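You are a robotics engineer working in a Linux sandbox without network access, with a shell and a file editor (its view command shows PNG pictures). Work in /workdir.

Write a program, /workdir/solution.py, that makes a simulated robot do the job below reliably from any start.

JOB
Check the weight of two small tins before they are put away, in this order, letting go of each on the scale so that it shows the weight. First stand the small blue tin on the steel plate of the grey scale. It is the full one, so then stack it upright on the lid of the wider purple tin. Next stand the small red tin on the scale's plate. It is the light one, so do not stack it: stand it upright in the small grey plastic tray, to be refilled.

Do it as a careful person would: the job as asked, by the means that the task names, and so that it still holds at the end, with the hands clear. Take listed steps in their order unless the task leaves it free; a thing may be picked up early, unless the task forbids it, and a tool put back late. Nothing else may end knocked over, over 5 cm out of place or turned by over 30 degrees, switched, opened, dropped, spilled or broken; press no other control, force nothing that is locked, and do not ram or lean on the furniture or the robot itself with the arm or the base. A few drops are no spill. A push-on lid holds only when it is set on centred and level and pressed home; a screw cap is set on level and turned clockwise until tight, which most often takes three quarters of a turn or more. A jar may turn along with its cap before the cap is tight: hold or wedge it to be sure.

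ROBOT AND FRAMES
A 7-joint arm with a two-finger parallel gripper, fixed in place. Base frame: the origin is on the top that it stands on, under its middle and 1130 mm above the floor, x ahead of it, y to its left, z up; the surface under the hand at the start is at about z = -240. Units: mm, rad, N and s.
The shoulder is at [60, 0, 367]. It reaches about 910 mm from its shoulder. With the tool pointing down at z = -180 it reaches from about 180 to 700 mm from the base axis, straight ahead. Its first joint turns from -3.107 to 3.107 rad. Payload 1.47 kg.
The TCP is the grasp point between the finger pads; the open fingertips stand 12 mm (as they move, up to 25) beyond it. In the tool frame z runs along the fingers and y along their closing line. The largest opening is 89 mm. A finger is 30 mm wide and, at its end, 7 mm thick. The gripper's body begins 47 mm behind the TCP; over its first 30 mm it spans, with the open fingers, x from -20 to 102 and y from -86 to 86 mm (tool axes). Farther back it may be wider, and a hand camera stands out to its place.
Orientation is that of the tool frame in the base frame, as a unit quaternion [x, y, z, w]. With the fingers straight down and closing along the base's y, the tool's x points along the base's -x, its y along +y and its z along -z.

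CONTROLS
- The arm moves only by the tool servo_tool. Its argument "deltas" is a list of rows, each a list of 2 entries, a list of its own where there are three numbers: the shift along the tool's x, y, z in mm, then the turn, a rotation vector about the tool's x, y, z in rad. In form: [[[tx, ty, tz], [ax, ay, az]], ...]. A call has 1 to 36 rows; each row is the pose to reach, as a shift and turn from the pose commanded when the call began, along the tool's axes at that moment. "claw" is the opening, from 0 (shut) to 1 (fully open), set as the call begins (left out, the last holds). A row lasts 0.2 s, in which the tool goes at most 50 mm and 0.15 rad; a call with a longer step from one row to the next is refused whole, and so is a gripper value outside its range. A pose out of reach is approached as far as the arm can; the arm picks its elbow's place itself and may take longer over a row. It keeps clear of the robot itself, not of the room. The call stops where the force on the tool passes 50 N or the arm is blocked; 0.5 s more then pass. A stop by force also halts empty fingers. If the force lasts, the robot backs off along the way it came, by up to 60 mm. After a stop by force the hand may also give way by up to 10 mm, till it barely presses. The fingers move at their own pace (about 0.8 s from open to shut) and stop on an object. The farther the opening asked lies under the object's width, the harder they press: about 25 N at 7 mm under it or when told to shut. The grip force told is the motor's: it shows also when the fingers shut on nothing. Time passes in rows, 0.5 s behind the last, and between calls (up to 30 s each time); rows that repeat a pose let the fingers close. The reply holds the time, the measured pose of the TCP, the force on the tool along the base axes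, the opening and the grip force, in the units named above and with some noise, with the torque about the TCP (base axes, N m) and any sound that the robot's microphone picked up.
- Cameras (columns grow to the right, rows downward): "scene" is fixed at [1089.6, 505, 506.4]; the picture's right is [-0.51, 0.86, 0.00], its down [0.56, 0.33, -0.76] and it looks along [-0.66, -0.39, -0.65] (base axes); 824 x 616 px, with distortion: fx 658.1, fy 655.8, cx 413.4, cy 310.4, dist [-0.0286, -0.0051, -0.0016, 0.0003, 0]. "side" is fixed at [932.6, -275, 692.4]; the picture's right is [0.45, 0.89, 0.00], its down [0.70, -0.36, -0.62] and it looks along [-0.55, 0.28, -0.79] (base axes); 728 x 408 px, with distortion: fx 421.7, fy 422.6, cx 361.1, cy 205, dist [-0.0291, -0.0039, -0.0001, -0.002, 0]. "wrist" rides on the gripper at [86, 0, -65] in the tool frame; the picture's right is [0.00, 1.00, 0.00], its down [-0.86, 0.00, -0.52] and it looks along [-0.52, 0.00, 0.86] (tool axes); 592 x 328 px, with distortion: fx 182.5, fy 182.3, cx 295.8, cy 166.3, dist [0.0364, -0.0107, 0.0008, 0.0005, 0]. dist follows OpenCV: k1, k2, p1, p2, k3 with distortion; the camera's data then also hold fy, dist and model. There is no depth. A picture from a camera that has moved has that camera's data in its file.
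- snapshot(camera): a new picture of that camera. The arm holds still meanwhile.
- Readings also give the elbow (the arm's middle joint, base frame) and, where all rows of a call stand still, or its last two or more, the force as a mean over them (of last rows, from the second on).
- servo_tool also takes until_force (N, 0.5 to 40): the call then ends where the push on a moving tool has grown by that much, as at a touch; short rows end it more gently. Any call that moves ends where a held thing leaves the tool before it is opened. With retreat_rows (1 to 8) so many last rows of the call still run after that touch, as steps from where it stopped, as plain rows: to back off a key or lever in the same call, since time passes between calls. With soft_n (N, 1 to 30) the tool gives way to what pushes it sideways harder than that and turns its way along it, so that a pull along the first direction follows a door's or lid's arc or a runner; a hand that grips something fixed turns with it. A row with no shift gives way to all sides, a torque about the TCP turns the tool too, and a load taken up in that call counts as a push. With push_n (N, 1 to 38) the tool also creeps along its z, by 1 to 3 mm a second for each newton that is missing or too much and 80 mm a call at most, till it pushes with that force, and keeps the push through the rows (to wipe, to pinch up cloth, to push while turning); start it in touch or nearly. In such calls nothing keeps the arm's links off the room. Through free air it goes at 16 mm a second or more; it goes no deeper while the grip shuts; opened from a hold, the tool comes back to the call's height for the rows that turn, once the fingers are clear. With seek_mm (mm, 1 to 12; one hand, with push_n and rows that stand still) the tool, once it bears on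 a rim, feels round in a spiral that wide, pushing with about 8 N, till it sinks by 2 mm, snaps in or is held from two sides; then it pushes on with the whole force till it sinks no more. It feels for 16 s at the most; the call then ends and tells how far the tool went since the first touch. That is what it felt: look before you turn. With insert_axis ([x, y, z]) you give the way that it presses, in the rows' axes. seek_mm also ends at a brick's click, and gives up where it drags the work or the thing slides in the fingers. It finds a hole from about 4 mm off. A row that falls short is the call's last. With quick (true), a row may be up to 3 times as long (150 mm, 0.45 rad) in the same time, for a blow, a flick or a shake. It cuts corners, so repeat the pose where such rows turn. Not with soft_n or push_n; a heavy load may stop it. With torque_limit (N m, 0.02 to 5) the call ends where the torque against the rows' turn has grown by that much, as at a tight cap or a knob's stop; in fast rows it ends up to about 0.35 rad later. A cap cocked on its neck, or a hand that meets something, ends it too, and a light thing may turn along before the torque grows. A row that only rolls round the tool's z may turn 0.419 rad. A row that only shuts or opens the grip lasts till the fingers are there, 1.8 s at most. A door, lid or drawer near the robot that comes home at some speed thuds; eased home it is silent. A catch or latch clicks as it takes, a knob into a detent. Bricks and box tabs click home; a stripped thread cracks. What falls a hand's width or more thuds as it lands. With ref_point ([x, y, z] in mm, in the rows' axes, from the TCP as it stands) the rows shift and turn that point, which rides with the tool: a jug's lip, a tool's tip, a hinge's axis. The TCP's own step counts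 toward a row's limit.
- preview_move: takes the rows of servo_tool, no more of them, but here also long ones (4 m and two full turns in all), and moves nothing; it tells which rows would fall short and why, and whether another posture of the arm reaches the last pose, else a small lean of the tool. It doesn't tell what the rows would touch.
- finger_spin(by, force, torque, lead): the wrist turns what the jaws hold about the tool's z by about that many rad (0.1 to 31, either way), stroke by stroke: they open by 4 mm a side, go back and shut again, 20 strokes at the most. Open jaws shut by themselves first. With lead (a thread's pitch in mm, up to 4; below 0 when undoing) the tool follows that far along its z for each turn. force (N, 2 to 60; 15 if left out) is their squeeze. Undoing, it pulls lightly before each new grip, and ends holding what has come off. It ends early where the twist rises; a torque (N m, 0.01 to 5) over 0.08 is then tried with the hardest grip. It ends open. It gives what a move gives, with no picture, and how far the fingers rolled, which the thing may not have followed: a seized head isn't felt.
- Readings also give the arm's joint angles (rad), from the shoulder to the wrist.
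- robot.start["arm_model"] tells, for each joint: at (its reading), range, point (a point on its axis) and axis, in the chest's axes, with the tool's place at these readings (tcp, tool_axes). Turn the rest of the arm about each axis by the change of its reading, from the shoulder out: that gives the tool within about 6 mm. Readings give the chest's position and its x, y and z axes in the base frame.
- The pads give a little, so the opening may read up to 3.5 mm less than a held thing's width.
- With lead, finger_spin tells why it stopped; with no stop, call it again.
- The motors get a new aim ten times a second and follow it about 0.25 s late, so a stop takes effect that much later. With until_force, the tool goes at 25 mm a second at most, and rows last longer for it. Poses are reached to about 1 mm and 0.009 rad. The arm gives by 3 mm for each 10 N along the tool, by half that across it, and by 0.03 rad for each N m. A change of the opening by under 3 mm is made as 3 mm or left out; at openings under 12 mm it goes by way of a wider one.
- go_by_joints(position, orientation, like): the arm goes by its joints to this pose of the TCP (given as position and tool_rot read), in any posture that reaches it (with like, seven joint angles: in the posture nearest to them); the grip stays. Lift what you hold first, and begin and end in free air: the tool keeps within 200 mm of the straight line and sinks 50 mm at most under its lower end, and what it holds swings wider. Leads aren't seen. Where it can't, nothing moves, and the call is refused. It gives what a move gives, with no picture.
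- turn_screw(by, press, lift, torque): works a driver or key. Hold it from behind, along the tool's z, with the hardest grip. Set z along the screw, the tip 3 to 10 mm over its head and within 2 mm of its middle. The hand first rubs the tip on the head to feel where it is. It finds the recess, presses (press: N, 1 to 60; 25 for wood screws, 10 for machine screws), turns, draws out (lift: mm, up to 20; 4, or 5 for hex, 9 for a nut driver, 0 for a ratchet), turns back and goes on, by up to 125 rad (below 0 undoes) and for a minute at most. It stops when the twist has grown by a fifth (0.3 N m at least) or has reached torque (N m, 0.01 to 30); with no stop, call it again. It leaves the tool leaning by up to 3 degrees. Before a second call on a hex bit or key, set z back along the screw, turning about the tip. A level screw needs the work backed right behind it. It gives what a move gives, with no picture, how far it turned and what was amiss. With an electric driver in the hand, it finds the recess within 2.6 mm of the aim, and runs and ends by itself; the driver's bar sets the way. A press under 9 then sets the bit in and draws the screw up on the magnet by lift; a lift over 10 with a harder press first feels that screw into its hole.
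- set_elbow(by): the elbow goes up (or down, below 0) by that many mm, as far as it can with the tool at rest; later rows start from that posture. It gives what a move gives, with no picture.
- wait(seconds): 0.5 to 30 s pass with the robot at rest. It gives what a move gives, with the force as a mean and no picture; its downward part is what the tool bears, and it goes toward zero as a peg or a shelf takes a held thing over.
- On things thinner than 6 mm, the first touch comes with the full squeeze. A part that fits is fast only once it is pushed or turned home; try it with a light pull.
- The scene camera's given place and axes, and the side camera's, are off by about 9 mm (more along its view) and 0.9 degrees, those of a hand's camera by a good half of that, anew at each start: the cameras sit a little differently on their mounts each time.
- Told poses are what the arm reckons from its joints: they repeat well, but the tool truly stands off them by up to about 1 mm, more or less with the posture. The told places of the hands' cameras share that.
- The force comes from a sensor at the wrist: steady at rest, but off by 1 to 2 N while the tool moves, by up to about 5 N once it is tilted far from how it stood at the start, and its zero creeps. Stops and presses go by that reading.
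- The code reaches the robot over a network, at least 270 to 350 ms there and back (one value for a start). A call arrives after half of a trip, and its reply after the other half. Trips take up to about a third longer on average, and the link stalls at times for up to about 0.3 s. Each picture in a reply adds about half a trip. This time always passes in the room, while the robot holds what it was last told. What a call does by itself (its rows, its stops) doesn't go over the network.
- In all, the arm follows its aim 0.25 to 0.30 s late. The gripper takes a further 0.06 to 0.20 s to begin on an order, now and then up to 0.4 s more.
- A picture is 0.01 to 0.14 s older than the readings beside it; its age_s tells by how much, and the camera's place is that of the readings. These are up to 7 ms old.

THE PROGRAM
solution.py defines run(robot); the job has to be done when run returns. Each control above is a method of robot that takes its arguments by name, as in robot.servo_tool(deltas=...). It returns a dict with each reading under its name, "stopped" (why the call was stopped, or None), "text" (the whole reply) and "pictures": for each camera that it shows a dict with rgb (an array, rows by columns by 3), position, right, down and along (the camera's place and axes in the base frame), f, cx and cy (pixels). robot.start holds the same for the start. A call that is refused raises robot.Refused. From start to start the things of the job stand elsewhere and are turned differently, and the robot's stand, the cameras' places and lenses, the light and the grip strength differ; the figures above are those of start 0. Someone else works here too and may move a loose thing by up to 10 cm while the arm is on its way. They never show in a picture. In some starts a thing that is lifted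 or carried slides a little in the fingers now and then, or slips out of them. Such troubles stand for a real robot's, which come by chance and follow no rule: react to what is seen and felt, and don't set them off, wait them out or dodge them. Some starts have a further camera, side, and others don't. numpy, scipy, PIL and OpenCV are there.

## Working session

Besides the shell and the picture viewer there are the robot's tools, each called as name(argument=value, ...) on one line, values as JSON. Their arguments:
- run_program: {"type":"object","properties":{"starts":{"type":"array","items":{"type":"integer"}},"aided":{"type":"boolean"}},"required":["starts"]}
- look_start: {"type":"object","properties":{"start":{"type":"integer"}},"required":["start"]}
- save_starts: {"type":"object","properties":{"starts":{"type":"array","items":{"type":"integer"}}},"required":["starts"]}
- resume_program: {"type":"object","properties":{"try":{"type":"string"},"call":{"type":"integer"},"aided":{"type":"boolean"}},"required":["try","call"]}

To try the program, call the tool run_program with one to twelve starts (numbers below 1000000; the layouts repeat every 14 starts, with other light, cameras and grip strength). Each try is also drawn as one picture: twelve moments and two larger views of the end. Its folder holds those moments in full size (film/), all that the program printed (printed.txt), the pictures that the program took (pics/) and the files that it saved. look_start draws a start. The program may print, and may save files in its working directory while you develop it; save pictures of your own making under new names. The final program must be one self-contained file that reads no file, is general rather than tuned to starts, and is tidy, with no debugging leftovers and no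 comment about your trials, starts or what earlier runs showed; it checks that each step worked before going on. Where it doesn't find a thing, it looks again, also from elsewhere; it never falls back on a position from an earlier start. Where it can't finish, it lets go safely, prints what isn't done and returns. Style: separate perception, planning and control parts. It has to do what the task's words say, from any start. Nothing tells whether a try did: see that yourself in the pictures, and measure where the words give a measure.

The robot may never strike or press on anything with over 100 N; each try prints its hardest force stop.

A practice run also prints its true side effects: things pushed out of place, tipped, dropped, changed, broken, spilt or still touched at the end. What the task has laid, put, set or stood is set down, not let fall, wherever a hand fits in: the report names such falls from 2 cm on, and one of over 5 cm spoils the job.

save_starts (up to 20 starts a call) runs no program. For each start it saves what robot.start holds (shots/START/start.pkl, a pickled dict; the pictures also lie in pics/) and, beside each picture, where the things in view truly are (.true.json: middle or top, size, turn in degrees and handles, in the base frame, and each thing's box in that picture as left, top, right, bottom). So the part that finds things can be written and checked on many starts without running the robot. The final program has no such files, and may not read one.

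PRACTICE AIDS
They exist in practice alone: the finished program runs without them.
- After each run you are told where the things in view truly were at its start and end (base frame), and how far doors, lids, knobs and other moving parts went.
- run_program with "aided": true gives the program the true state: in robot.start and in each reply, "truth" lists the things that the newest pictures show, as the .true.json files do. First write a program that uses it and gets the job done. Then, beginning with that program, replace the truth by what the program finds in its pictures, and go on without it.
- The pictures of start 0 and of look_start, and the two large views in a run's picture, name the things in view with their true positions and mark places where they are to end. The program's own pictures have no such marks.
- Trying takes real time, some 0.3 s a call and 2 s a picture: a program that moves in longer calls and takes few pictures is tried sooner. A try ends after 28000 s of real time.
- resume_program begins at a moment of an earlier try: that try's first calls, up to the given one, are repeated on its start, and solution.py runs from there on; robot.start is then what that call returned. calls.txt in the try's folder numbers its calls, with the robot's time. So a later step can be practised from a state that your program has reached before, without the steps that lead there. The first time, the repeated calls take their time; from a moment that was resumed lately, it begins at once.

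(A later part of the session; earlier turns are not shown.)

```bash
cd /workdir; cat src/c_things.py src/d_room.py
```

```text
# ======================================================================================
# Perception: the things of the job
#
# Each shape tells in its own frame how it looks (`patches`), the room that it takes
# (`gap`, `outline`) and where a tin may stand on it (`spots`, `holds`). Its origin is
# `lift` above its foot, and a tin stands on it at `seat`. `sure` is the least score at
# which it counts as seen.
# ======================================================================================

@dataclass
class Patch:
    """Points on a shape that should show one cue, and the share of them that does on a true one.

    The cue is a colour, or an edge met when going `across`: any "step" in colour, a "fall"
    from pale to darker, or a dark "line". A `shiny` patch mirrors the bench unless it faces up.
    """
    cue: str
    weight: float
    points: np.ndarray
    normals: np.ndarray
    across: np.ndarray = None
    share: float = 1.0
    shiny: bool = False


def upward(cue, weight, points, across=None, share=1.0):
    return Patch(cue, weight, points, np.tile(UP, (len(points), 1)), across, share)


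def block_gap(points, half_size, top):
    """Signed distance to a block that is centred on the z axis and reaches down without end."""
    beyond = np.concatenate([np.abs(points[..., :2]) - half_size, points[..., 2:] - top], -1)
    return np.linalg.norm(np.maximum(beyond, 0), axis=-1) + np.minimum(beyond.max(-1), 0)


class Tin:
    """A painted tin with a white label and a ringed steel lid. Its frame is at its middle, z to the lid."""

    headings = (0.0,)

    def __init__(self, colour, radius, height, sure, dark=False):
        self.name, self.colour, self.radius, self.height, self.sure = f"{colour} tin", colour, radius, height, sure
        self.lift = self.seat = height / 2
        self.spots = self.seat * UP[None]
        few, many, top = ring(16), ring(40), UP * height / 2

        def side(shares, out=few):
            points = np.concatenate([out * (radius - 1) + UP * (share - 0.5) * height for share in shares])
            return points, np.tile(out, (len(shares), 1))

        def end(out, radii, sunk, ends=(1,)):
            points = np.concatenate([out * r + (top - UP * sunk) * way for r in radii for way in ends])
            return points, np.sign(points * UP)

        self.bottom = end(few, radius * np.array([0.25, 0.45, 0.68, 0.78]), 0, (-1,))
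        self.patches = [
            Patch(colour, 0.15 if dark else 1.0, *side((0.19, 0.74))),
            Patch("grey", 0.5, *side((0.36, 0.58))),
            Patch("fall", 0.6, *side((0.3, 0.645)), np.repeat([-UP, UP], len(few), 0)),
            Patch(colour, 1.0 if dark else 0.7, *end(ring(8), (0.14 * radius,), 2), share=0.45, shiny=True),
            Patch("line", 0.5, *end(many, (radius - 5, radius - 11.7), 1.0), np.tile(many, (2, 1))),
            Patch("plain", 0.7, *self.bottom),
            Patch("grey", 0.7, *end(few, (0.6 * radius, 0.9 * radius), 0, (1, -1)), shiny=True),
            Patch("step", 1.0, *end(many, (radius,), 0.7, (1, -1)), np.tile(many, (2, 1)))]
        self.outline = np.concatenate([few * radius + top, few * radius, few * radius - top, [top, -top]])
        disc = plane_grid((-radius, -radius), (radius, radius), 1.7, height / 2 - 1).reshape(-1, 3)
        disc = disc[flat_distance(disc) < radius]
        wall, outward = side(np.linspace(0, 1, 36), ring(100))
        self.skin = np.r_[wall, disc], np.r_[outward, np.tile(UP, (len(disc), 1))]

    def gap(self, local):
        """Signed distance from points in the shape's frame to its surface."""
        beyond = np.stack([flat_distance(local) - self.radius - 1, np.abs(local[..., 2]) - self.height / 2], -1)
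        return np.linalg.norm(np.maximum(beyond, 0), axis=-1) + np.minimum(beyond.max(-1), 0)

    def depth_along(self, cosine):
        """How far the tin reaches from its middle in a direction with this cosine to its axis."""
        return self.lift * np.abs(cosine) + self.radius * np.sqrt(np.maximum(1 - cosine ** 2, 0))

    def holds(self, local):
        """Whether a tin whose foot is at this point stands properly on the shape."""
        return flat_distance(local) < 9 and abs(local[2] - self.seat) < 7


class Tray:
    """A grey open tray. Its frame is in the middle of its rim, x along its length."""

    name, colour = "tray", "grey"
    headings, sure = np.radians(np.arange(0, 180, 12)), 0.66
    lift, seat = 30.0, -26.0
    outer, inner = np.array([152.0, 112.0]), np.array([134.0, 94.0])

    def __init__(self):
        self.spots = np.array([[along, 0, self.seat] for along in (0, -8, 8, -15, 15)])
        inside = [rectangle(142, 102, 5, 14)[0], rectangle(110, 70, 3, 14)[0], rectangle(50, 30, 2, 8)[0]]
        inner, outward = rectangle(*self.inner, 12, 14)
        self.patches = [
            upward("grey", 1.0, np.concatenate(inside)),
            upward("other", 0.7, rectangle(174, 134, 6, 20)[0]),
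            upward("fall", 1.2, *rectangle(*self.outer, 12, 20)),
            upward("fall", 0.8, inner, -outward)]
        self.outline = box_corners((*-self.outer / 2, -self.lift), (*self.outer / 2, 0))

    def gap(self, local):
        hollow = np.minimum((self.inner / 2 - 3 - np.abs(local[..., :2])).min(-1), local[..., 2] - self.seat)
        return np.maximum(block_gap(local, self.outer / 2, 0), hollow)

    def holds(self, local):
        return abs(local[0]) < 33 and abs(local[1]) < 13 and abs(local[2] - self.seat) < 8


class Scale:
    """A grey scale. Its frame is in the middle of its plate, with the console and button towards -y."""

    name, colour = "scale", "grey"
    headings, sure = np.radians(np.arange(0, 360, 10)), 0.77
    lift, seat, plate = 46.0, 0.0, 205.0
    button = np.array([75.0, -130.0, 14.0])

    def __init__(self):
        self.spots = np.concatenate([np.zeros((1, 3)), ring(8) * 18, ring(8) * 34])
        console = np.array([[x, -128, 2] for x in (-95, -55, -15, 25, 100)])
        around = rectangle(264, 264, 6, 30)[0]
        self.patches = [
            upward("grey", 1.0, np.concatenate([rectangle(186, 186, 5, 10)[0], rectangle(90, 90, 2, 20)[0], console])),
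            upward("other", 0.7, around[around[:, 1] > -120]),
            upward("orange", 0.4, self.button + ring(4) * 4),
            upward("step", 1.5, *rectangle(self.plate, self.plate, 16, 6))]
        self.outline = box_corners((-110, -150, -self.lift), (110, 110, 0))

    def gap(self, local):
        return np.minimum(block_gap(local - [0, -20, 0], [110, 130], 1), block_gap(local - self.button, [18, 18], 6))

    def holds(self, local):
        return np.abs(local[:2]).max() < 58 and abs(local[2]) < 8


class Stand:
    """The block on which the robot stands. Its frame is at the corner of its top, which lies towards -x and -y."""

    def __init__(self):
        outward = np.repeat(np.eye(3)[:2], (12, 20), 0)
        along = np.r_[np.linspace(5, 250, 12), np.linspace(5, 420, 20)]
        self.patches = [upward("step", 1.0, -along[:, None] * outward[:, [1, 0, 2]], outward)]

    def gap(self, local):
        return block_gap(local + [1000, 1000, 0], [1000, 1000], 0)


class Bench:
    """Bare spots of the bench, where a tin may be put down to be gripped anew."""

    name, seat, outline = "bench", 0.0, np.zeros((1, 3))

    def __init__(self, spots):
        self.spots = spots


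BLUE, RED, PURPLE = Tin("blue", 36.0, 60.0, 0.51), Tin("red", 36.0, 50.0, 0.56), Tin("purple", 49.5, 50.0, 0.53, dark=True)
TRAY, SCALE, STAND = Tray(), Scale(), Stand()
SHAPES, CARRIED = (SCALE, TRAY, PURPLE, BLUE, RED), (BLUE, RED)
UPRIGHT = np.radians(9)


@dataclass
class Thing(Frame):
    """A shape at a place, and how well the pictures bear that out."""
    shape: object
    score: float = 0.0

    def gap(self, points):
        return self.shape.gap(self.local(points))

    @property
    def foot(self):
        return self.world(self.shape.outline)[:, 2].min()

    @property
    def top(self):
        return self.world(self.shape.outline)[:, 2].max()

    @property
    def tilt(self):
        return np.arccos(np.clip(self.axes[2, 2], -1, 1))


def by_score(thing):
    return thing.score


def best_of(things):
    return max((thing for thing in things if thing), key=by_score, default=None)


def patch_values(patch, points, across, view):
    """How well the picture shows a patch's cue at these points, and which of them it sees."""
    if patch.across is None:
        return view.sample(view.cue(patch.cue), points)
    image = view.cue("log" if patch.cue == "step" else "pale")
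    (before, seen), (after, also_seen) = view.sample(image, points - across), view.sample(image, points + across)
    if patch.cue == "step":
        change = np.abs(after - before).max(-1)
    elif patch.cue == "fall":
        change = np.maximum(before - after, 0)
    else:
        change = np.maximum(before + after - 2 * view.sample(image, points)[0], 0)
    return change / (change + 0.2), seen & also_seen


def view_scores(shape, centres, axes, view, colours_only=False):
    """How well one view shows the shape at each of these poses, and how much of it, both from 0 to 1."""
    eye = np.einsum("pij,pi->pj", axes, view.placed()[0] - centres)
    distance = np.linalg.norm(eye, axis=1)[:, None]
    span = np.maximum(1.3, 1.2 * distance / view.matrix[0, 0])[..., None]
    turn = axes.transpose(0, 2, 1)
    log_sum = weights = in_view = facing_sum = 1e-6
    for patch in shape.patches:
        if colours_only and patch.across is not None:
            continue
        across = None if patch.across is None else span * (patch.across @ turn)
        values, seen = patch_values(patch, centres[:, None] + patch.points @ turn, across, view)
        facing = ramp((eye @ patch.normals.T - (patch.points * patch.normals).sum(1)) / distance, 0.15, 0.5)
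        if patch.shiny:
            facing *= ramp(axes[:, 2] @ patch.normals.T, 0.6, 0.9)
        count = (facing * seen).sum(1)
        mean = np.minimum((facing * seen * values).sum(1) / (count + 1e-6) / patch.share, 1)
        weight = patch.weight * ramp(count, 0, 4)
        log_sum += weight * np.log(0.03 + mean) + 0.3 * (patch.weight - weight) * np.log(0.5)
        weights += weight + 0.3 * (patch.weight - weight)
        in_view += count
        facing_sum += facing.sum(1)
    return np.exp(log_sum / weights), ramp(in_view / (facing_sum + 1), 0.1, 0.4)


def scores(shape, centres, axes, views, colours_only=False):
    """The views' joint score; a view in which the thing is hidden takes little away."""
    each = np.array([np.multiply(*view_scores(shape, centres, axes, view, colours_only)) for view in views])
    weights = 0.5 ** np.arange(len(views))
    return weights @ np.sort(each, 0)[::-1] / weights.sum()


def climb(thing, rate, spread, rounds=9, count=70):
    """Climb to the pose nearby that rates best. `spread` is the first reach of the shifts and turns tried."""
    random = np.random.default_rng(0)
    for k in range(rounds):
        steps = random.normal(size=(count, 6)) * spread * 0.04 ** (k / (rounds - 1))
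        steps[0] = 0
        centres, turns = thing.centre + steps[:, :3], turned(steps[:, 3:]) @ thing.axes
        values = rate(centres, turns)
        thing = Thing(centres[values.argmax()], turns[values.argmax()], thing.shape, float(values.max()))
    return thing


def scan(thing, rate):
    """Move to the place on a fine grid nearby that rates best. A tin's stripes give false peaks beside the true one."""
    centres = thing.centre + plane_grid((-16, -16), (17, 17), 2, 0).reshape(-1, 3)
    return replace(thing, centre=centres[rate(centres, np.tile(thing.axes, (len(centres), 1, 1))).argmax()])


def refine(thing, views, spread, **effort):
    return climb(thing, partial(scores, thing.shape, views=views), spread, **effort)


def search(shape, views, centres, turns, spread, keep=5):
    """The best pose of a shape, starting from every pairing of these places and turns."""
    if len(centres) > 200:
        blur = np.ones((25, 25) if shape.colour in PAINT_HUES else (1, 1))
        rows = np.resize(centres, (len(centres) // 200 + 1, 200, 3))
        shown = [np.multiply(*view.sample(cv2.dilate(view.cue(shape.colour), blur), rows)) for view in views]
        centres = centres[np.max(shown, 0).ravel()[:len(centres)] > 0.5]
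    if not len(centres):
        return None
    batches = np.array_split(centres, len(centres) // 3000 + 1)
    values = np.block([[scores(shape, batch, np.tile(turn, (len(batch), 1, 1)), views, True) for batch in batches]
                       for turn in turns])
    found = []
    for _ in range(keep):
        which, where = np.unravel_index(values.argmax(), values.shape)
        found.append(refine(Thing(centres[where], turns[which], shape), views, spread, rounds=6, count=50))
        alike = np.einsum("tij,ij->t", turns, turns[which]) > 2.0
        values[np.ix_(alike, np.linalg.norm(centres - centres[where], axis=1) < 22)] = -1
    return refine(scan(best_of(found), partial(scores, shape, views=views)), views, np.asarray(spread) / 2)


def find_standing(shape, views, low, high, support):
    """The best pose of a shape that stands upright at a support's height, within a region."""
    is_tin = isinstance(shape, Tin)
    step = 6.0 if is_tin else 12.0
    centres = plane_grid(low, high, step, support + shape.lift).reshape(-1, 3).astype(float)
    return search(shape, views, centres, spun(np.array(shape.headings)), [step / 2, step / 2, 0, 0, 0, 0 if is_tin else 0.07])


def find_fallen(shape, views, low, high, support):
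    """The best pose of a tin that leans, lies or stands on its head at a support's height."""
    turns = turned(np.concatenate([ring(8) * 0.5, ring(12) * 1.0, ring(16) * np.pi / 2, ring(1) * np.pi]))
    centres = plane_grid(low, high, 7.0, support + shape.radius).reshape(-1, 3).astype(float)
    return search(shape, views, centres, turns, [4, 4, 6, 0.15, 0.15, 0.15], keep=10)


# ======================================================================================
# Perception: the room
# ======================================================================================

def find_stand(views, points):
    """The robot's stand. Its edges are sought near the largest wedges round the base that hold no low points."""
    low, edges = points[points[:, 2] < -40], np.arange(-400, 620, 5.0)
    sizes, found = np.outer(*2 * [np.maximum(edges[1:], 0)]), []
    nearby = plane_grid((-90, -9), (30, 42), 3, 0).reshape(-1, 3)
    for axes in spun(np.radians(np.arange(-90, 0))):
        seen = np.histogram2d(*(low @ axes[:, :2]).T, (edges, edges))[0] > 2
        empty = sizes * (seen.cumsum(0).cumsum(1) < 15)
        corners = (nearby + [*edges[1:][list(np.unravel_index(empty.argmax(), empty.shape))], 0]) @ axes.T
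        values = scores(STAND, corners, np.tile(axes, (len(corners), 1, 1)), views)
        found.append(Thing(corners[values.argmax()], axes, STAND, values.max()))
    return refine(best_of(found), views, [2, 2, 0, 0, 0, 0.01])


class Room:
    """What stands on the bench: the things of the job, and a distance field of all the rest."""

    LOW, HIGH = np.array([-100.0, -760.0, 0.0]), np.array([1000.0, 860.0, 0.0])
    CELL, LAYERS, RANGE = 5.0, 100, 21

    def __init__(self, bench, bare, raised, stand, things):
        self.bench, self.points, self.stand = bench, raised, stand
        self.things, self._field = {thing.shape: thing for thing in things}, None
        for thing in things:
            self._claim_points(thing)
        self.open_places = self._open_places(bare)

    def note(self, thing):
        """Record where a thing is. If it already stood there in the survey, the points there are its own."""
        self.things[thing.shape] = thing
        on_top = self.points[np.abs(self.points[:, 2] - thing.top) < 6]
        if (thing.gap(on_top) < 4).sum() > 60:
            self._claim_points(thing)

    def is_new(self, thing):
        """Whether a thing is somewhere else than recorded."""
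        return np.linalg.norm(thing.centre - self.things[thing.shape].centre) > 12

    def neighbours(self, thing, distance):
        return [shape for shape, other in self.things.items()
                if shape is not thing.shape and flat_distance(other.centre, thing.centre) < distance]

    def gaps(self, points, without=()):
        """Distance from each point to the nearest obstacle, not counting the shapes named."""
        if self._field is None:
            self._field = self._distance_field()
        cells = np.moveaxis(self._cells(points), -1, 0)
        gaps = ndimage.map_coordinates(self._field, cells, order=1, mode="nearest")
        gaps = np.minimum(gaps + np.minimum(points[..., 2] - self.bench, 0), self.stand.gap(points))
        for shape, thing in self.things.items():
            if shape not in without:
                gaps = np.minimum(gaps, thing.gap(points))
        return gaps

    def supports(self, shape, low, high):
        """Where a shape may stand within a region, as (low corner, high corner, height); the bench comes first."""
        supports = [(low, high, self.bench)]
        for thing in (self.things[other] for other in (TRAY, SCALE, PURPLE) if shape in CARRIED):
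            outline = thing.world(thing.shape.outline)
            supports.append((np.maximum(low, outline.min(0)), np.minimum(high, outline.max(0)), thing.centre[2] + thing.shape.seat))
        return supports

    def carrier(self, tin):
        """The shape on which a tin stands upright, if any."""
        foot = tin.centre - tin.shape.lift * UP
        for shape in (TRAY, SCALE, PURPLE):
            if tin.tilt < UPRIGHT and shape.holds(self.things[shape].local(foot)):
                return shape
        return None

    def _claim_points(self, thing):
        sunk = self.points * [1, 1, 0] + (thing.foot + 1) * UP
        own = (thing.gap(sunk) < 30) & (self.points[:, 2] < thing.top + 25)
        self.points, self._field = self.points[~own], None

    def _cells(self, points):
        return (points - self.LOW - self.bench * UP)[..., [2, 0, 1]] / self.CELL

    def _layers(self, points):
        """The highest layer that holds a point, for each cell of the bench; -1 where there is none."""
        layer, row, column = np.rint(self._cells(points)).astype(int).T
        layers = np.full(((self.HIGH - self.LOW)[:2] / self.CELL + 1).astype(int), -1)
        np.maximum.at(layers, (row, column), layer)
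        return layers

    def _distance_field(self):
        """Everything under a seen point counts as solid. So does all above one that was near the camera."""
        heights = np.maximum(self._layers(self.points), 0)
        heights[heights * self.CELL > 285] = self.LAYERS
        flat = np.array([cv2.distanceTransform(np.uint8(heights < k), cv2.DIST_L2, 5) for k in range(self.LAYERS)])
        flat = np.minimum(flat, self.RANGE)
        field = flat.copy()
        for rise in range(1, self.RANGE):
            np.minimum(field[rise:], np.sqrt(flat[:-rise] ** 2 + rise ** 2), out=field[rise:])
        return field * self.CELL

    def _open_places(self, bare):
        """Places with bare bench all round them, counting that under the tins that are carried away."""
        under = [self.things[shape].world(shape.skin[0] * 1.3) for shape in CARRIED]
        seen = cv2.morphologyEx(np.uint8(self._layers(np.concatenate([bare, *under])) >= 0), cv2.MORPH_CLOSE, np.ones((7, 7)))
        cells = np.argwhere(cv2.distanceTransform(seen, cv2.DIST_L2, 5)[::6, ::6] * self.CELL > 55) * 6
        return self.LOW + np.c_[cells * self.CELL, np.full(len(cells), self.bench)]
```

```bash
cd /workdir; cat src/e_eyes.py src/f_plan.py
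```

```text
# ======================================================================================
# Perception: looking
# ======================================================================================

def fingertip(opening):
    """How far the fingertips stand beyond the TCP."""
    return np.interp(opening, [0, 74, FULL_OPENING], [25, 19, 13])


def hide_hand(view, opening):
    """Leave the fingers and the palm out of a picture of the hand camera."""
    half, tip = opening / 2, fingertip(opening)
    parts = [box_corners((-20, -60, -60), (22, 60, -45))]
    for side in (-1, 1):
        parts.append(box_corners((-17, side * half, -50), (17, side * (half + 13), tip)))
        parts.append(box_corners((-17, side * half, -60), (17, side * (half + 44), -22)))
    for part in parts:
        view.hide(view.hand.world(part), 6)


def without_things(view, things):
    """A copy of a view that leaves out what these things cover."""
    view = copy.copy(view)
    view.valid = view.valid.copy()
    for thing in things:
        view.hide(thing.world(thing.shape.outline * 1.05), 3)
    return view


def find_all(shapes, views, bench, strictness=1.0):
    """Those of these shapes that the views show standing on the bench."""
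    found = [find_standing(shape, views, Room.LOW, Room.HIGH, bench) for shape in shapes]
    return {thing.shape: thing for thing in found if thing and thing.score > strictness * thing.shape.sure}


def fit_freely(tin, views):
    return refine(tin, views, [3, 3, 5, 0.1, 0.1, 0.1], rounds=14)


def ends_checked(tin, views):
    """A fallen tin, turned end for end if its bottom looks ringed or its lid looks plain."""
    other_way, plainer = replace(tin, axes=tin.axes * [1, -1, -1]), 0
    for view, (way, thing) in itertools.product(views, ((1, tin), (-1, other_way))):
        points, normals = tin.shape.bottom
        plain, seen = view.sample(view.cue("plain"), thing.world(points)[None])
        facing = ramp((unit(thing.local(view.placed()[0]) - points) * normals).sum(1), 0.25, 0.5)
        plainer += way * (facing * seen * (plain - 0.55)).mean()
    return other_way if plainer < 0 else tin


def fit_closely(thing, view):
    """The pose nearby that best fits the part of a thing which a view shows. Too small a part scores 0."""
    def rate(centres, axes):
        return view_scores(thing.shape, centres, axes, view)[0]

    thing = climb(scan(thing, rate), rate, [2, 2, 0, 0, 0, 0.03])
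    shown = view_scores(thing.shape, thing.centre[None], thing.axes[None], view)[1][0]
    return replace(thing, score=thing.score * (shown > 0.25))


def find_near(thing, view, supports):
    """A thing as a close view shows it, at its last known place or standing on one of the supports, else None."""
    shape, same = thing.shape, fit_closely(thing, view)
    moved = best_of(find_standing(shape, [view], *support) for support in supports)
    if moved and moved.score > max(shape.sure, 0.6, same.score + 0.06):
        return moved
    return same if same.score > max(0.9 * shape.sure, 0.56) else None


def find_anyhow(shape, views, supports):
    """A thing on one of the supports, else None. A tin that is carried about may also lean or lie there."""
    found = best_of(find_standing(shape, views, *support) for support in supports)
    if shape in CARRIED:
        low, high, bench = supports[0]
        starts = [found] + [find_fallen(shape, views, low, high, bench + rise) for rise in (0, 40)]
        fallen = best_of(fit_freely(start, views) for start in starts if start)
        if fallen and (found is None or fallen.score > found.score + (0.02 if fallen.tilt > UPRIGHT else 0.06)):
            found = fallen
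    return found if found and found.score > shape.sure else None


class Hold:
    """A tin in the hand. Where its paint showed when it was gripped tells later how far it has slid down."""

    def __init__(self, tin, view, width):
        self.tin, self.width = tin.within(view.hand), width
        self.slid, self.has_turned = 0.0, False
        self.tin.centre[1] = 0
        tin, (points, normals) = self.tin.carried_by(view.hand), tin.shape.skin
        paint, seen = view.sample(view.cue(tin.shape.colour), tin.world(points)[None])
        shown = (seen[0] > 0) & ((unit(tin.local(view.placed()[0]) - points) * normals).sum(1) > 0.2)
        self.points, self.paint = points[shown], paint[0, shown]

    def follow(self, view):
        """Update the tin's place in the hand. One that no longer looks as it did is taken to hang low and askew."""
        tin = self.tin.carried_by(view.hand)
        slides = np.outer(np.arange(-6, 42, 0.5), -UP)
        paint, seen = view.sample(view.cue(tin.shape.colour), tin.world(self.points) + slides[:, None])
        count = seen.sum(1, keepdims=True) + 1.0
        now, then = (seen * (x - (x * seen).sum(1, keepdims=True) / count) for x in (paint, self.paint))
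        likeness = (now * then).sum(1) / np.sqrt((now ** 2).sum(1) * (then ** 2).sum(1) + 1)
        self.has_turned = likeness.max() < 0.5
        slide = -25 * UP if self.has_turned else slides[likeness.argmax()]
        self.tin = Thing(tin.centre + slide, tin.axes, tin.shape, likeness.max()).within(view.hand)
        self.slid -= slide[2]


class Eyes:
    """The cameras, and what is known about how each sits on its mount."""

    def __init__(self, robot):
        self.robot, start = robot, robot.start
        self.mounts = {camera: np.zeros(6) for camera in start["pictures"]}
        self.hand = tool_frame(start).within(View("wrist", start["pictures"]["wrist"], None).told)
        self.first = [self._view(camera, picture, start["opening"]) for camera, picture in start["pictures"].items()]

    def look(self, opening, camera="wrist"):
        return self._view(camera, self.robot.snapshot(camera=camera)["pictures"][camera], opening)

    def overview(self):
        return [self.look(None, camera) for camera in self.mounts if camera != "wrist"]

    def _view(self, camera, picture, opening):
        view = View(camera, picture, self.mounts[camera])
        if camera == "wrist":
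            view.hand = self.hand.carried_by(view.told)
            hide_hand(view, opening)
        return view


# ======================================================================================
# Planning
#
# A hand pose is an array (x, y, z, heading, lean): the TCP, the heading of the hand's
# camera side, and how far the fingers lean from straight down towards that heading.
# Its turn is that heading, counted from the arm's own direction.
# ======================================================================================

SHOULDER = np.array([60.0, 0.0, 367.0])
WRIST_REACH = 645.0
TURN_LIMIT, SIDE_LEAN_LIMIT, LEAN_RANGE = 2.9, 0.3, (-0.5, 0.7)
TURNS = np.radians(np.arange(-160, 161, 10))
PALM_ROOM, ROCKS_BACK = 39.0, 0.68
BLOCKED = 1e4


def azimuth(points):
    """Heading of points as seen from the arm's first joint."""
    return np.arctan2(points[..., 1] - SHOULDER[1], points[..., 0] - SHOULDER[0])


def turn_of(poses):
    return poses[..., 3] - azimuth(poses)


def polar_pose(bearing, radius, z, turn, lean):
    return np.r_[SHOULDER[:2] + radius * level(bearing)[:2], z, bearing + turn, lean]


def shifted(pose, shift):
    return pose + np.r_[shift, 0, 0]


def tool_axes(poses):
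    """The tool's x, y and z axes, as columns."""
    out, lean = level(poses[..., 3]), poses[..., 4:]
    x, z = out * np.cos(lean) + UP * np.sin(lean), out * np.sin(lean) - UP * np.cos(lean)
    return np.stack([x, np.cross(z, x), z], -1)


def hand_frame(pose):
    return Frame(pose[:3], tool_axes(pose))


def carried_points(poses, points):
    """Where points of the tool frame are at each pose."""
    return poses[..., None, :3] + points @ tool_axes(poses).swapaxes(-1, -2)


def trace(waypoints, step, turn_step):
    """Poses along straight legs between waypoints, without the first, no more than a step apart."""
    poses = []
    for start, end in zip(waypoints[:-1], waypoints[1:]):
        leg = end - start
        count = int(max(np.linalg.norm(leg[:3]) / step, np.linalg.norm(leg[3:]) / turn_step)) + 1
        poses.append(np.linspace(start, end, count + 1)[1:])
    return np.concatenate(poses)


def wrist_links(poses):
    """The middle of the arm's last link, and the centre of its wrist."""
    along, outward = tool_axes(poses)[..., 2], level(azimuth(poses))
    outward = unit(outward - along * (outward * along).sum(-1, keepdims=True))
    return poses[..., :3] - 232 * along - 38 * outward, poses[..., :3] - 247 * along - 76 * outward


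def strain(poses):
    """What poses cost the arm: little in an easy posture, BLOCKED out of reach."""
    stretch = np.linalg.norm(wrist_links(poses)[1] - SHOULDER, axis=-1)
    turn = turn_of(poses)
    cost = 2 * np.abs(turn) + 300 * (poses[..., 4] * np.sin(turn)) ** 2 + 25 * ramp(stretch, WRIST_REACH - 14, WRIST_REACH) ** 2
    return np.where((stretch > WRIST_REACH) | (np.abs(turn) > TURN_LIMIT), BLOCKED, cost)


def hand_balls(opening):
    """Balls that fill the hand, as rows (x, y, z, radius, clearance wanted) in the tool frame."""
    half, tip = opening / 2, fingertip(opening)
    side = [(x, half + 4, tip - 4, 4, 5) for x in (-11, 0, 11)]
    side += [(x, half + 7, z, 7, 6) for x in (-9, 9) for z in (tip - 14, -18)]
    side += [(0, half + 14, -37, 14, 9), (0, half + 26, -60, 16, 12), (0, 58, -82, 17, 14),
             (4, 28, -72, 25, 12), (0, 12, -115, 40, 18)]
    middle = [(4, 0, -72, 25, 12), (0, 0, -160, 42, 18), (0, 0, -200, 39, 18), (0, 0, -250, 39, 18),
              (-40, 0, -99, 22, 16), (0, -45, -165, 12, 16), (60, 0, -105, 17, 16), (93, 0, -80, 26, 16)]
    return np.r_[side, np.multiply(side, (1, -1, 1, 1, 1)), middle]


def risk(tightness):
    return np.where(tightness > 1.15, BLOCKED, 250 * tightness ** 2)


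def holding_poses(centres, held, lean):
    """Hand poses that bring a held tin's middle to each of these places with each of the TURNS."""
    poses = np.zeros((len(centres), len(TURNS), 5))
    poses[..., 3], poses[..., 4] = azimuth(centres)[:, None] + TURNS, lean
    poses[..., :3] = centres[:, None] - tool_axes(poses) @ held.centre
    return poses


def upright_grips(tin):
    """Ways to hold a standing tin from above: poses, the tin in the tool frame, and what that costs."""
    shape = tin.shape
    for lean, depth, short in itertools.product(np.radians([-16, -8, 0, 8, 15, 22, 28, 33]), (24, 16, 9, 3), (0, 8, 15, 22, 29)):
        fits = (shape.radius - short) * abs(np.sin(lean)) + depth * np.cos(lean) < PALM_ROOM
        if fits and (short == 0 or lean > 0.45):
            axes = tool_axes(np.array([0, 0, 0, 0, lean])).T
            held = Thing(axes @ [short, 0, depth - shape.lift], axes, shape)
            yield holding_poses(tin.centre[None], held, lean)[0], held, 40 * lean ** 2 + 0.035 * (24 - depth) ** 2 + 0.12 * short ** 2


def fallen_grips(tin):
    """The same for a tin that leans or lies: by its wall, or else by its lid and bottom."""
    axis, bearing = tin.axes[:, 2], azimuth(tin.centre)
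    turns = wrap(np.arctan2(axis[1], axis[0]) - bearing + np.arange(4) * np.pi / 2)
    if abs(axis[2]) > 0.2:
        turns = TURNS[::4] if axis[2] < -np.cos(UPRIGHT) else turns[::2]
    for turn, lean, short in itertools.product(turns, (-0.5, -0.3, 0, 0.3, 0.5, 0.7), (0, 10)):
        pose = np.r_[tin.centre, bearing + turn, lean]
        along = tool_axes(pose)[:, 2]
        pose = shifted(pose, -along * (short + max(tin.shape.depth_along(along @ axis) - PALM_ROOM, 0)))
        yield pose[None], tin.within(hand_frame(pose)), 20 * lean ** 2 + 1.5 * short


def righting_costs(axes, outward):
    """What is left to do after a tin with these axes is let go on the bench.

    One that leans a little rocks back to stand. One that lies is best left with its lid
    away from the arm, since the hand can then tip it up.
    """
    tilt = np.arccos(np.clip(axes[..., 2], -1, 1))
    lying = 260 - 60 * (axes * outward).sum(-1) + 150 * (np.abs(tilt - np.pi / 2) > 0.42)
    return np.where(tilt < ROCKS_BACK, 300 * tilt ** 2, lying)


def settled(tin):
    """How a tin comes to rest when it is let go on a level top: standing, lying or on its head."""
    rest = 0 if tin.tilt < ROCKS_BACK else np.pi if tin.tilt > np.pi - ROCKS_BACK else np.pi / 2
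    axes = turned(unit(np.cross(UP, tin.axes[:, 2])) * (rest - tin.tilt)) @ tin.axes
    return Thing(np.r_[tin.centre[:2], tin.foot + tin.shape.depth_along(np.cos(rest))], axes, tin.shape)


class Planner:
    """Chooses where to grip, let go, look and pass. It steers away from poses that did not finish a step."""

    DETOUR = 400

    def __init__(self, room):
        self.room, self.chosen, self.tried = room, None, []

    def note_tried(self):
        if self.chosen is not None:
            self.tried.append(self.chosen)

    def site(self, target, tin):
        """A target as a thing. Target None stands for the nearest spots of the bench that leave room to tip a tin up."""
        if target is not None:
            return self.room.things[target]
        places, under = self.room.open_places, np.r_[tin.centre[:2], self.room.bench]
        centres = places + tin.shape.radius * UP
        cramped = risk(np.maximum(1 - self.room.gaps(centres[:, None] + (tin.shape.radius + 10) * ring(12), [tin.shape]).min(1) / 25, 0))
        for lean, most in ((LEAN_RANGE[0], 45), (-0.3, BLOCKED), (LEAN_RANGE[1], BLOCKED)):
            poses = np.c_[centres, azimuth(centres), np.full(len(centres), lean)]
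            cramped += np.minimum(self._stance_costs(poses, tin.shape), most)
        roomy = places[cramped < cramped.min() + 40]
        return Thing(under, np.eye(3), Bench(roomy[np.argsort(flat_distance(roomy, under))[:16]] - under))

    def grasp(self, tin, target, now):
        """The pose in which to grip a tin, and where that takes it: to the target, or else to the bench (None)."""
        least, best = BLOCKED, None
        for stop, detour in ((target, 0), (None, self.DETOUR)):
            site = self.site(stop, tin)
            for poses, held, cost in (upright_grips if tin.tilt < UPRIGHT else fallen_grips)(tin):
                costs = detour + cost + self._stance_costs(poses, tin.shape) + 2 * np.abs(poses[:, 3:] - now[3:]).sum(1)
                if costs.min() < least:
                    onward = self._releases(held, site, (0,))[1].min(0)
                    costs += (onward + 8 * np.abs(turn_of(poses)[:, None] - TURNS)).min(1)
                    if costs.min() < least:
                        least, best = costs.min(), (poses[costs.argmin()], stop)
        if best is None:
            raise Trouble(f"no clear grip of the {tin.shape.name} was found")
        self.chosen = best[0]
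        return best

    def release(self, held, site, now):
        """The pose in which a held tin just meets the site where it is to be let go."""
        poses, costs = self._releases(held, site, (0, -0.06, 0.06, -0.12, 0.12))
        costs += 4 * np.abs(TURNS - turn_of(now))
        if costs.min() >= BLOCKED:
            raise Trouble(f"the {held.shape.name} cannot be set on the {site.shape.name} as it is held")
        self.chosen = poses.reshape(-1, 5)[costs.argmin()]
        return self.chosen

    def drawn_in(self, pose, held):
        """The pose to which a tin that stands far off is slid towards the arm."""
        ways = np.concatenate([-way * level(azimuth(pose) + np.linspace(-0.9, 0.9, 7)) for way in (65, 45, 25)])
        poses = pose + np.c_[ways + UP, np.zeros((len(ways), 2))]
        cramped = risk(self._load_tightness(shifted(poses, 20 * UP), held, [held.shape], 18))
        return poses[np.argmin(cramped + self._stance_costs(poses, held.shape) + flat_distance(poses, SHOULDER))]

    def hover(self, pose, top, held):
        """The pose straight above, with the fingers or the held tin well clear of a height and of small clutter."""
        if held is None:
            return shifted(pose, (top + 45 - pose[2]) * UP)
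        return shifted(pose, (max(top + 45, self.room.bench + 65) - held.carried_by(hand_frame(pose)).foot) * UP)

    def viewpoint(self, hover, target, opening, held):
        """A pose at or near a hover from which the held tin does not hide the target."""
        backs = (50, 35, 20, 0) if isinstance(target, Tin) else (0,)
        return self._first_clear(np.array([shifted(hover, -back * level(hover[3])) for back in backs]), opening, held)

    def lookout(self, pose, opening, held):
        """A pose to look from, at or near the one wanted. It keeps off tall things, whose tops the map may miss."""
        inward = unit((self.room.things[SCALE].centre + self.room.things[PURPLE].centre - 2 * pose[:3]) * [1, 1, 0])
        poses = np.array([shifted(pose, way * inward + rise * UP) for way in range(0, 260, 20) for rise in (0, 30, 60)])
        sunk = poses * [1, 1, 0, 1, 1] + np.r_[(self.room.bench + 120) * UP, 0, 0]
        return self._first_clear(poses, opening, held, risk(self._tightness(sunk, opening, SHAPES)))

    def path(self, start, goal, opening, held):
        """Waypoints that lead up, across on a short and low way that is clear, and down."""
        ways = [[start, goal]]
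        for end, out in itertools.product((start, goal), ring(8)):
            ways.append([start, shifted(end, 120 * out), goal])
        lengths = [flat_distance(way[1:], way[:-1]).sum() for way in ways]
        options = [(0.25 * length + rise, way, rise) for way, length in zip(ways, lengths) for rise in range(0, 400, 15)]
        ends = self._crowding(np.array([start, goal]), opening, held)
        least, best = BLOCKED, None
        for cost, way, rise in sorted(options, key=lambda option: option[0]):
            if cost >= least:
                break
            across = np.array(way)
            across[:, 2] = max(start[2], goal[2]) + rise
            poses = trace([*across, goal], 14, 0.1)
            cost += 4 * risk(max(self._crowding(poses, opening, held).max() - min(ends.max(), 0.7), 0))
            cost += BLOCKED * (strain(poses) >= BLOCKED).any()
            if cost < least:
                least, best = cost, [*across, goal]
        if best is None or risk(ends[1]) >= BLOCKED:
            raise Trouble("no clear path was found")
        return best

    def _releases(self, held, site, slants):
        """Poses that set a held tin down, by spot and lean, then by turn, and their costs."""
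        axis, spots, on_bench = held.axes[:, 2], site.shape.spots, isinstance(site.shape, Bench)
        upright = np.arctan2(axis[0], -axis[2])
        leans = upright + np.r_[slants, [-0.4, 0.4, -upright] if on_bench else []]
        poses, costs = [np.zeros((1, len(TURNS), 5))], [np.full((1, len(TURNS)), BLOCKED)]
        for lean in np.unique(np.clip(leans, *LEAN_RANGE)):
            cosine = np.clip(axis @ [np.sin(lean), 0, -np.cos(lean)], -1, 1)
            if on_bench or np.arccos(cosine) < UPRIGHT:
                centres = site.world(spots) + held.shape.depth_along(cosine) * UP
                these = holding_poses(centres, held, lean)
                cost = self._stance_costs(these, held.shape)
                cost += risk(self._load_tightness(shifted(these[:, :1], 20 * UP), held, [held.shape, site.shape], 10))
                cost += (0.3 * flat_distance(spots) + 0.35 * np.maximum(flat_distance(centres, SHOULDER) - 620, 0))[:, None]
                cost += (righting_costs(tool_axes(these) @ axis, level(azimuth(these))) if on_bench
                         else 3000 * np.arccos(cosine) ** 2)
                poses.append(these)
                costs.append(cost)
        return np.concatenate(poses), np.concatenate(costs)

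    def _stance_costs(self, poses, shape):
        """What it costs to stand at these poses with the fingers open round a tin."""
        costs = strain(poses) + BLOCKED * (np.abs(poses[..., 4] * np.sin(turn_of(poses))) > SIDE_LEAN_LIMIT)
        free = costs < BLOCKED
        costs[free] += risk(self._tightness(poses[free], FULL_OPENING, [shape]))
        for pose in self.tried:
            costs += 60 * np.exp(-(((poses - pose) / [25, 25, 25, 0.4, 0.3]) ** 2).sum(-1))
        return costs

    def _first_clear(self, poses, opening, held, costs=0):
        costs = costs + risk(self._crowding(poses, opening, held)) + strain(poses)
        return poses[np.argmin(costs + 5 * np.arange(len(poses)))]

    def _crowding(self, poses, opening, held):
        """Tightness of the hand together with what it holds."""
        if held is None:
            return self._tightness(poses, opening, [])
        return np.maximum(self._tightness(poses, opening, [held.shape]), self._load_tightness(poses, held, [held.shape], 18))

    def _tightness(self, poses, opening, without):
        """0 where the hand keeps all the clearances that it wants, 1 where it would touch something."""
        balls = hand_balls(opening)
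        centres = np.concatenate([carried_points(poses, balls[:, :3]), np.stack(wrist_links(poses), -2)], -2)
        gaps = self.room.gaps(centres, without) - np.r_[balls[:, 3], 42, 54]
        gaps[..., -1] -= 25 * ramp(poses[..., 4], 0.2, 0.5)
        return np.maximum(1 - gaps / np.r_[balls[:, 4], 20, 20], 0).max(-1)

    def _load_tightness(self, poses, held, without, wanted):
        gaps = self.room.gaps(carried_points(poses, held.world(held.shape.outline)), without)
        return np.maximum(1 - gaps / wanted, 0).max(-1)


def sweep_poses(bearings, height):
    """Overlapping views of the bench, from changing sides so that they also true the camera."""
    stances = itertools.cycle([(590, 0, 0.3), (490, 0.9, 0.14), (590, 0, 0.3), (490, -0.9, 0.14)])
    return [polar_pose(bearing, radius, height, turn, lean) for bearing, (radius, turn, lean) in zip(bearings, stances)]


def poses_at_ends(tin, height):
    """Views of both ends of a fallen tin."""
    eyes = tin.centre + np.outer([150, -150], unit(tin.axes[:, 2] * [1, 1, 0]))
    return [polar_pose(azimuth(eye), np.clip(flat_distance(eye, SHOULDER) - 50, 400, 740), height, 0, 0.4) for eye in eyes]


def poses_around(point, height):
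    """Views that show a place and what stands round it."""
    bearing, radius = azimuth(point), np.clip(flat_distance(point, SHOULDER), 480, 700)
    return [polar_pose(bearing + aside, radius + out, height, 0, 0.3)
            for aside, out in ((0, -100), (-0.1, -20), (0, 30), (0.12, -20))]
```

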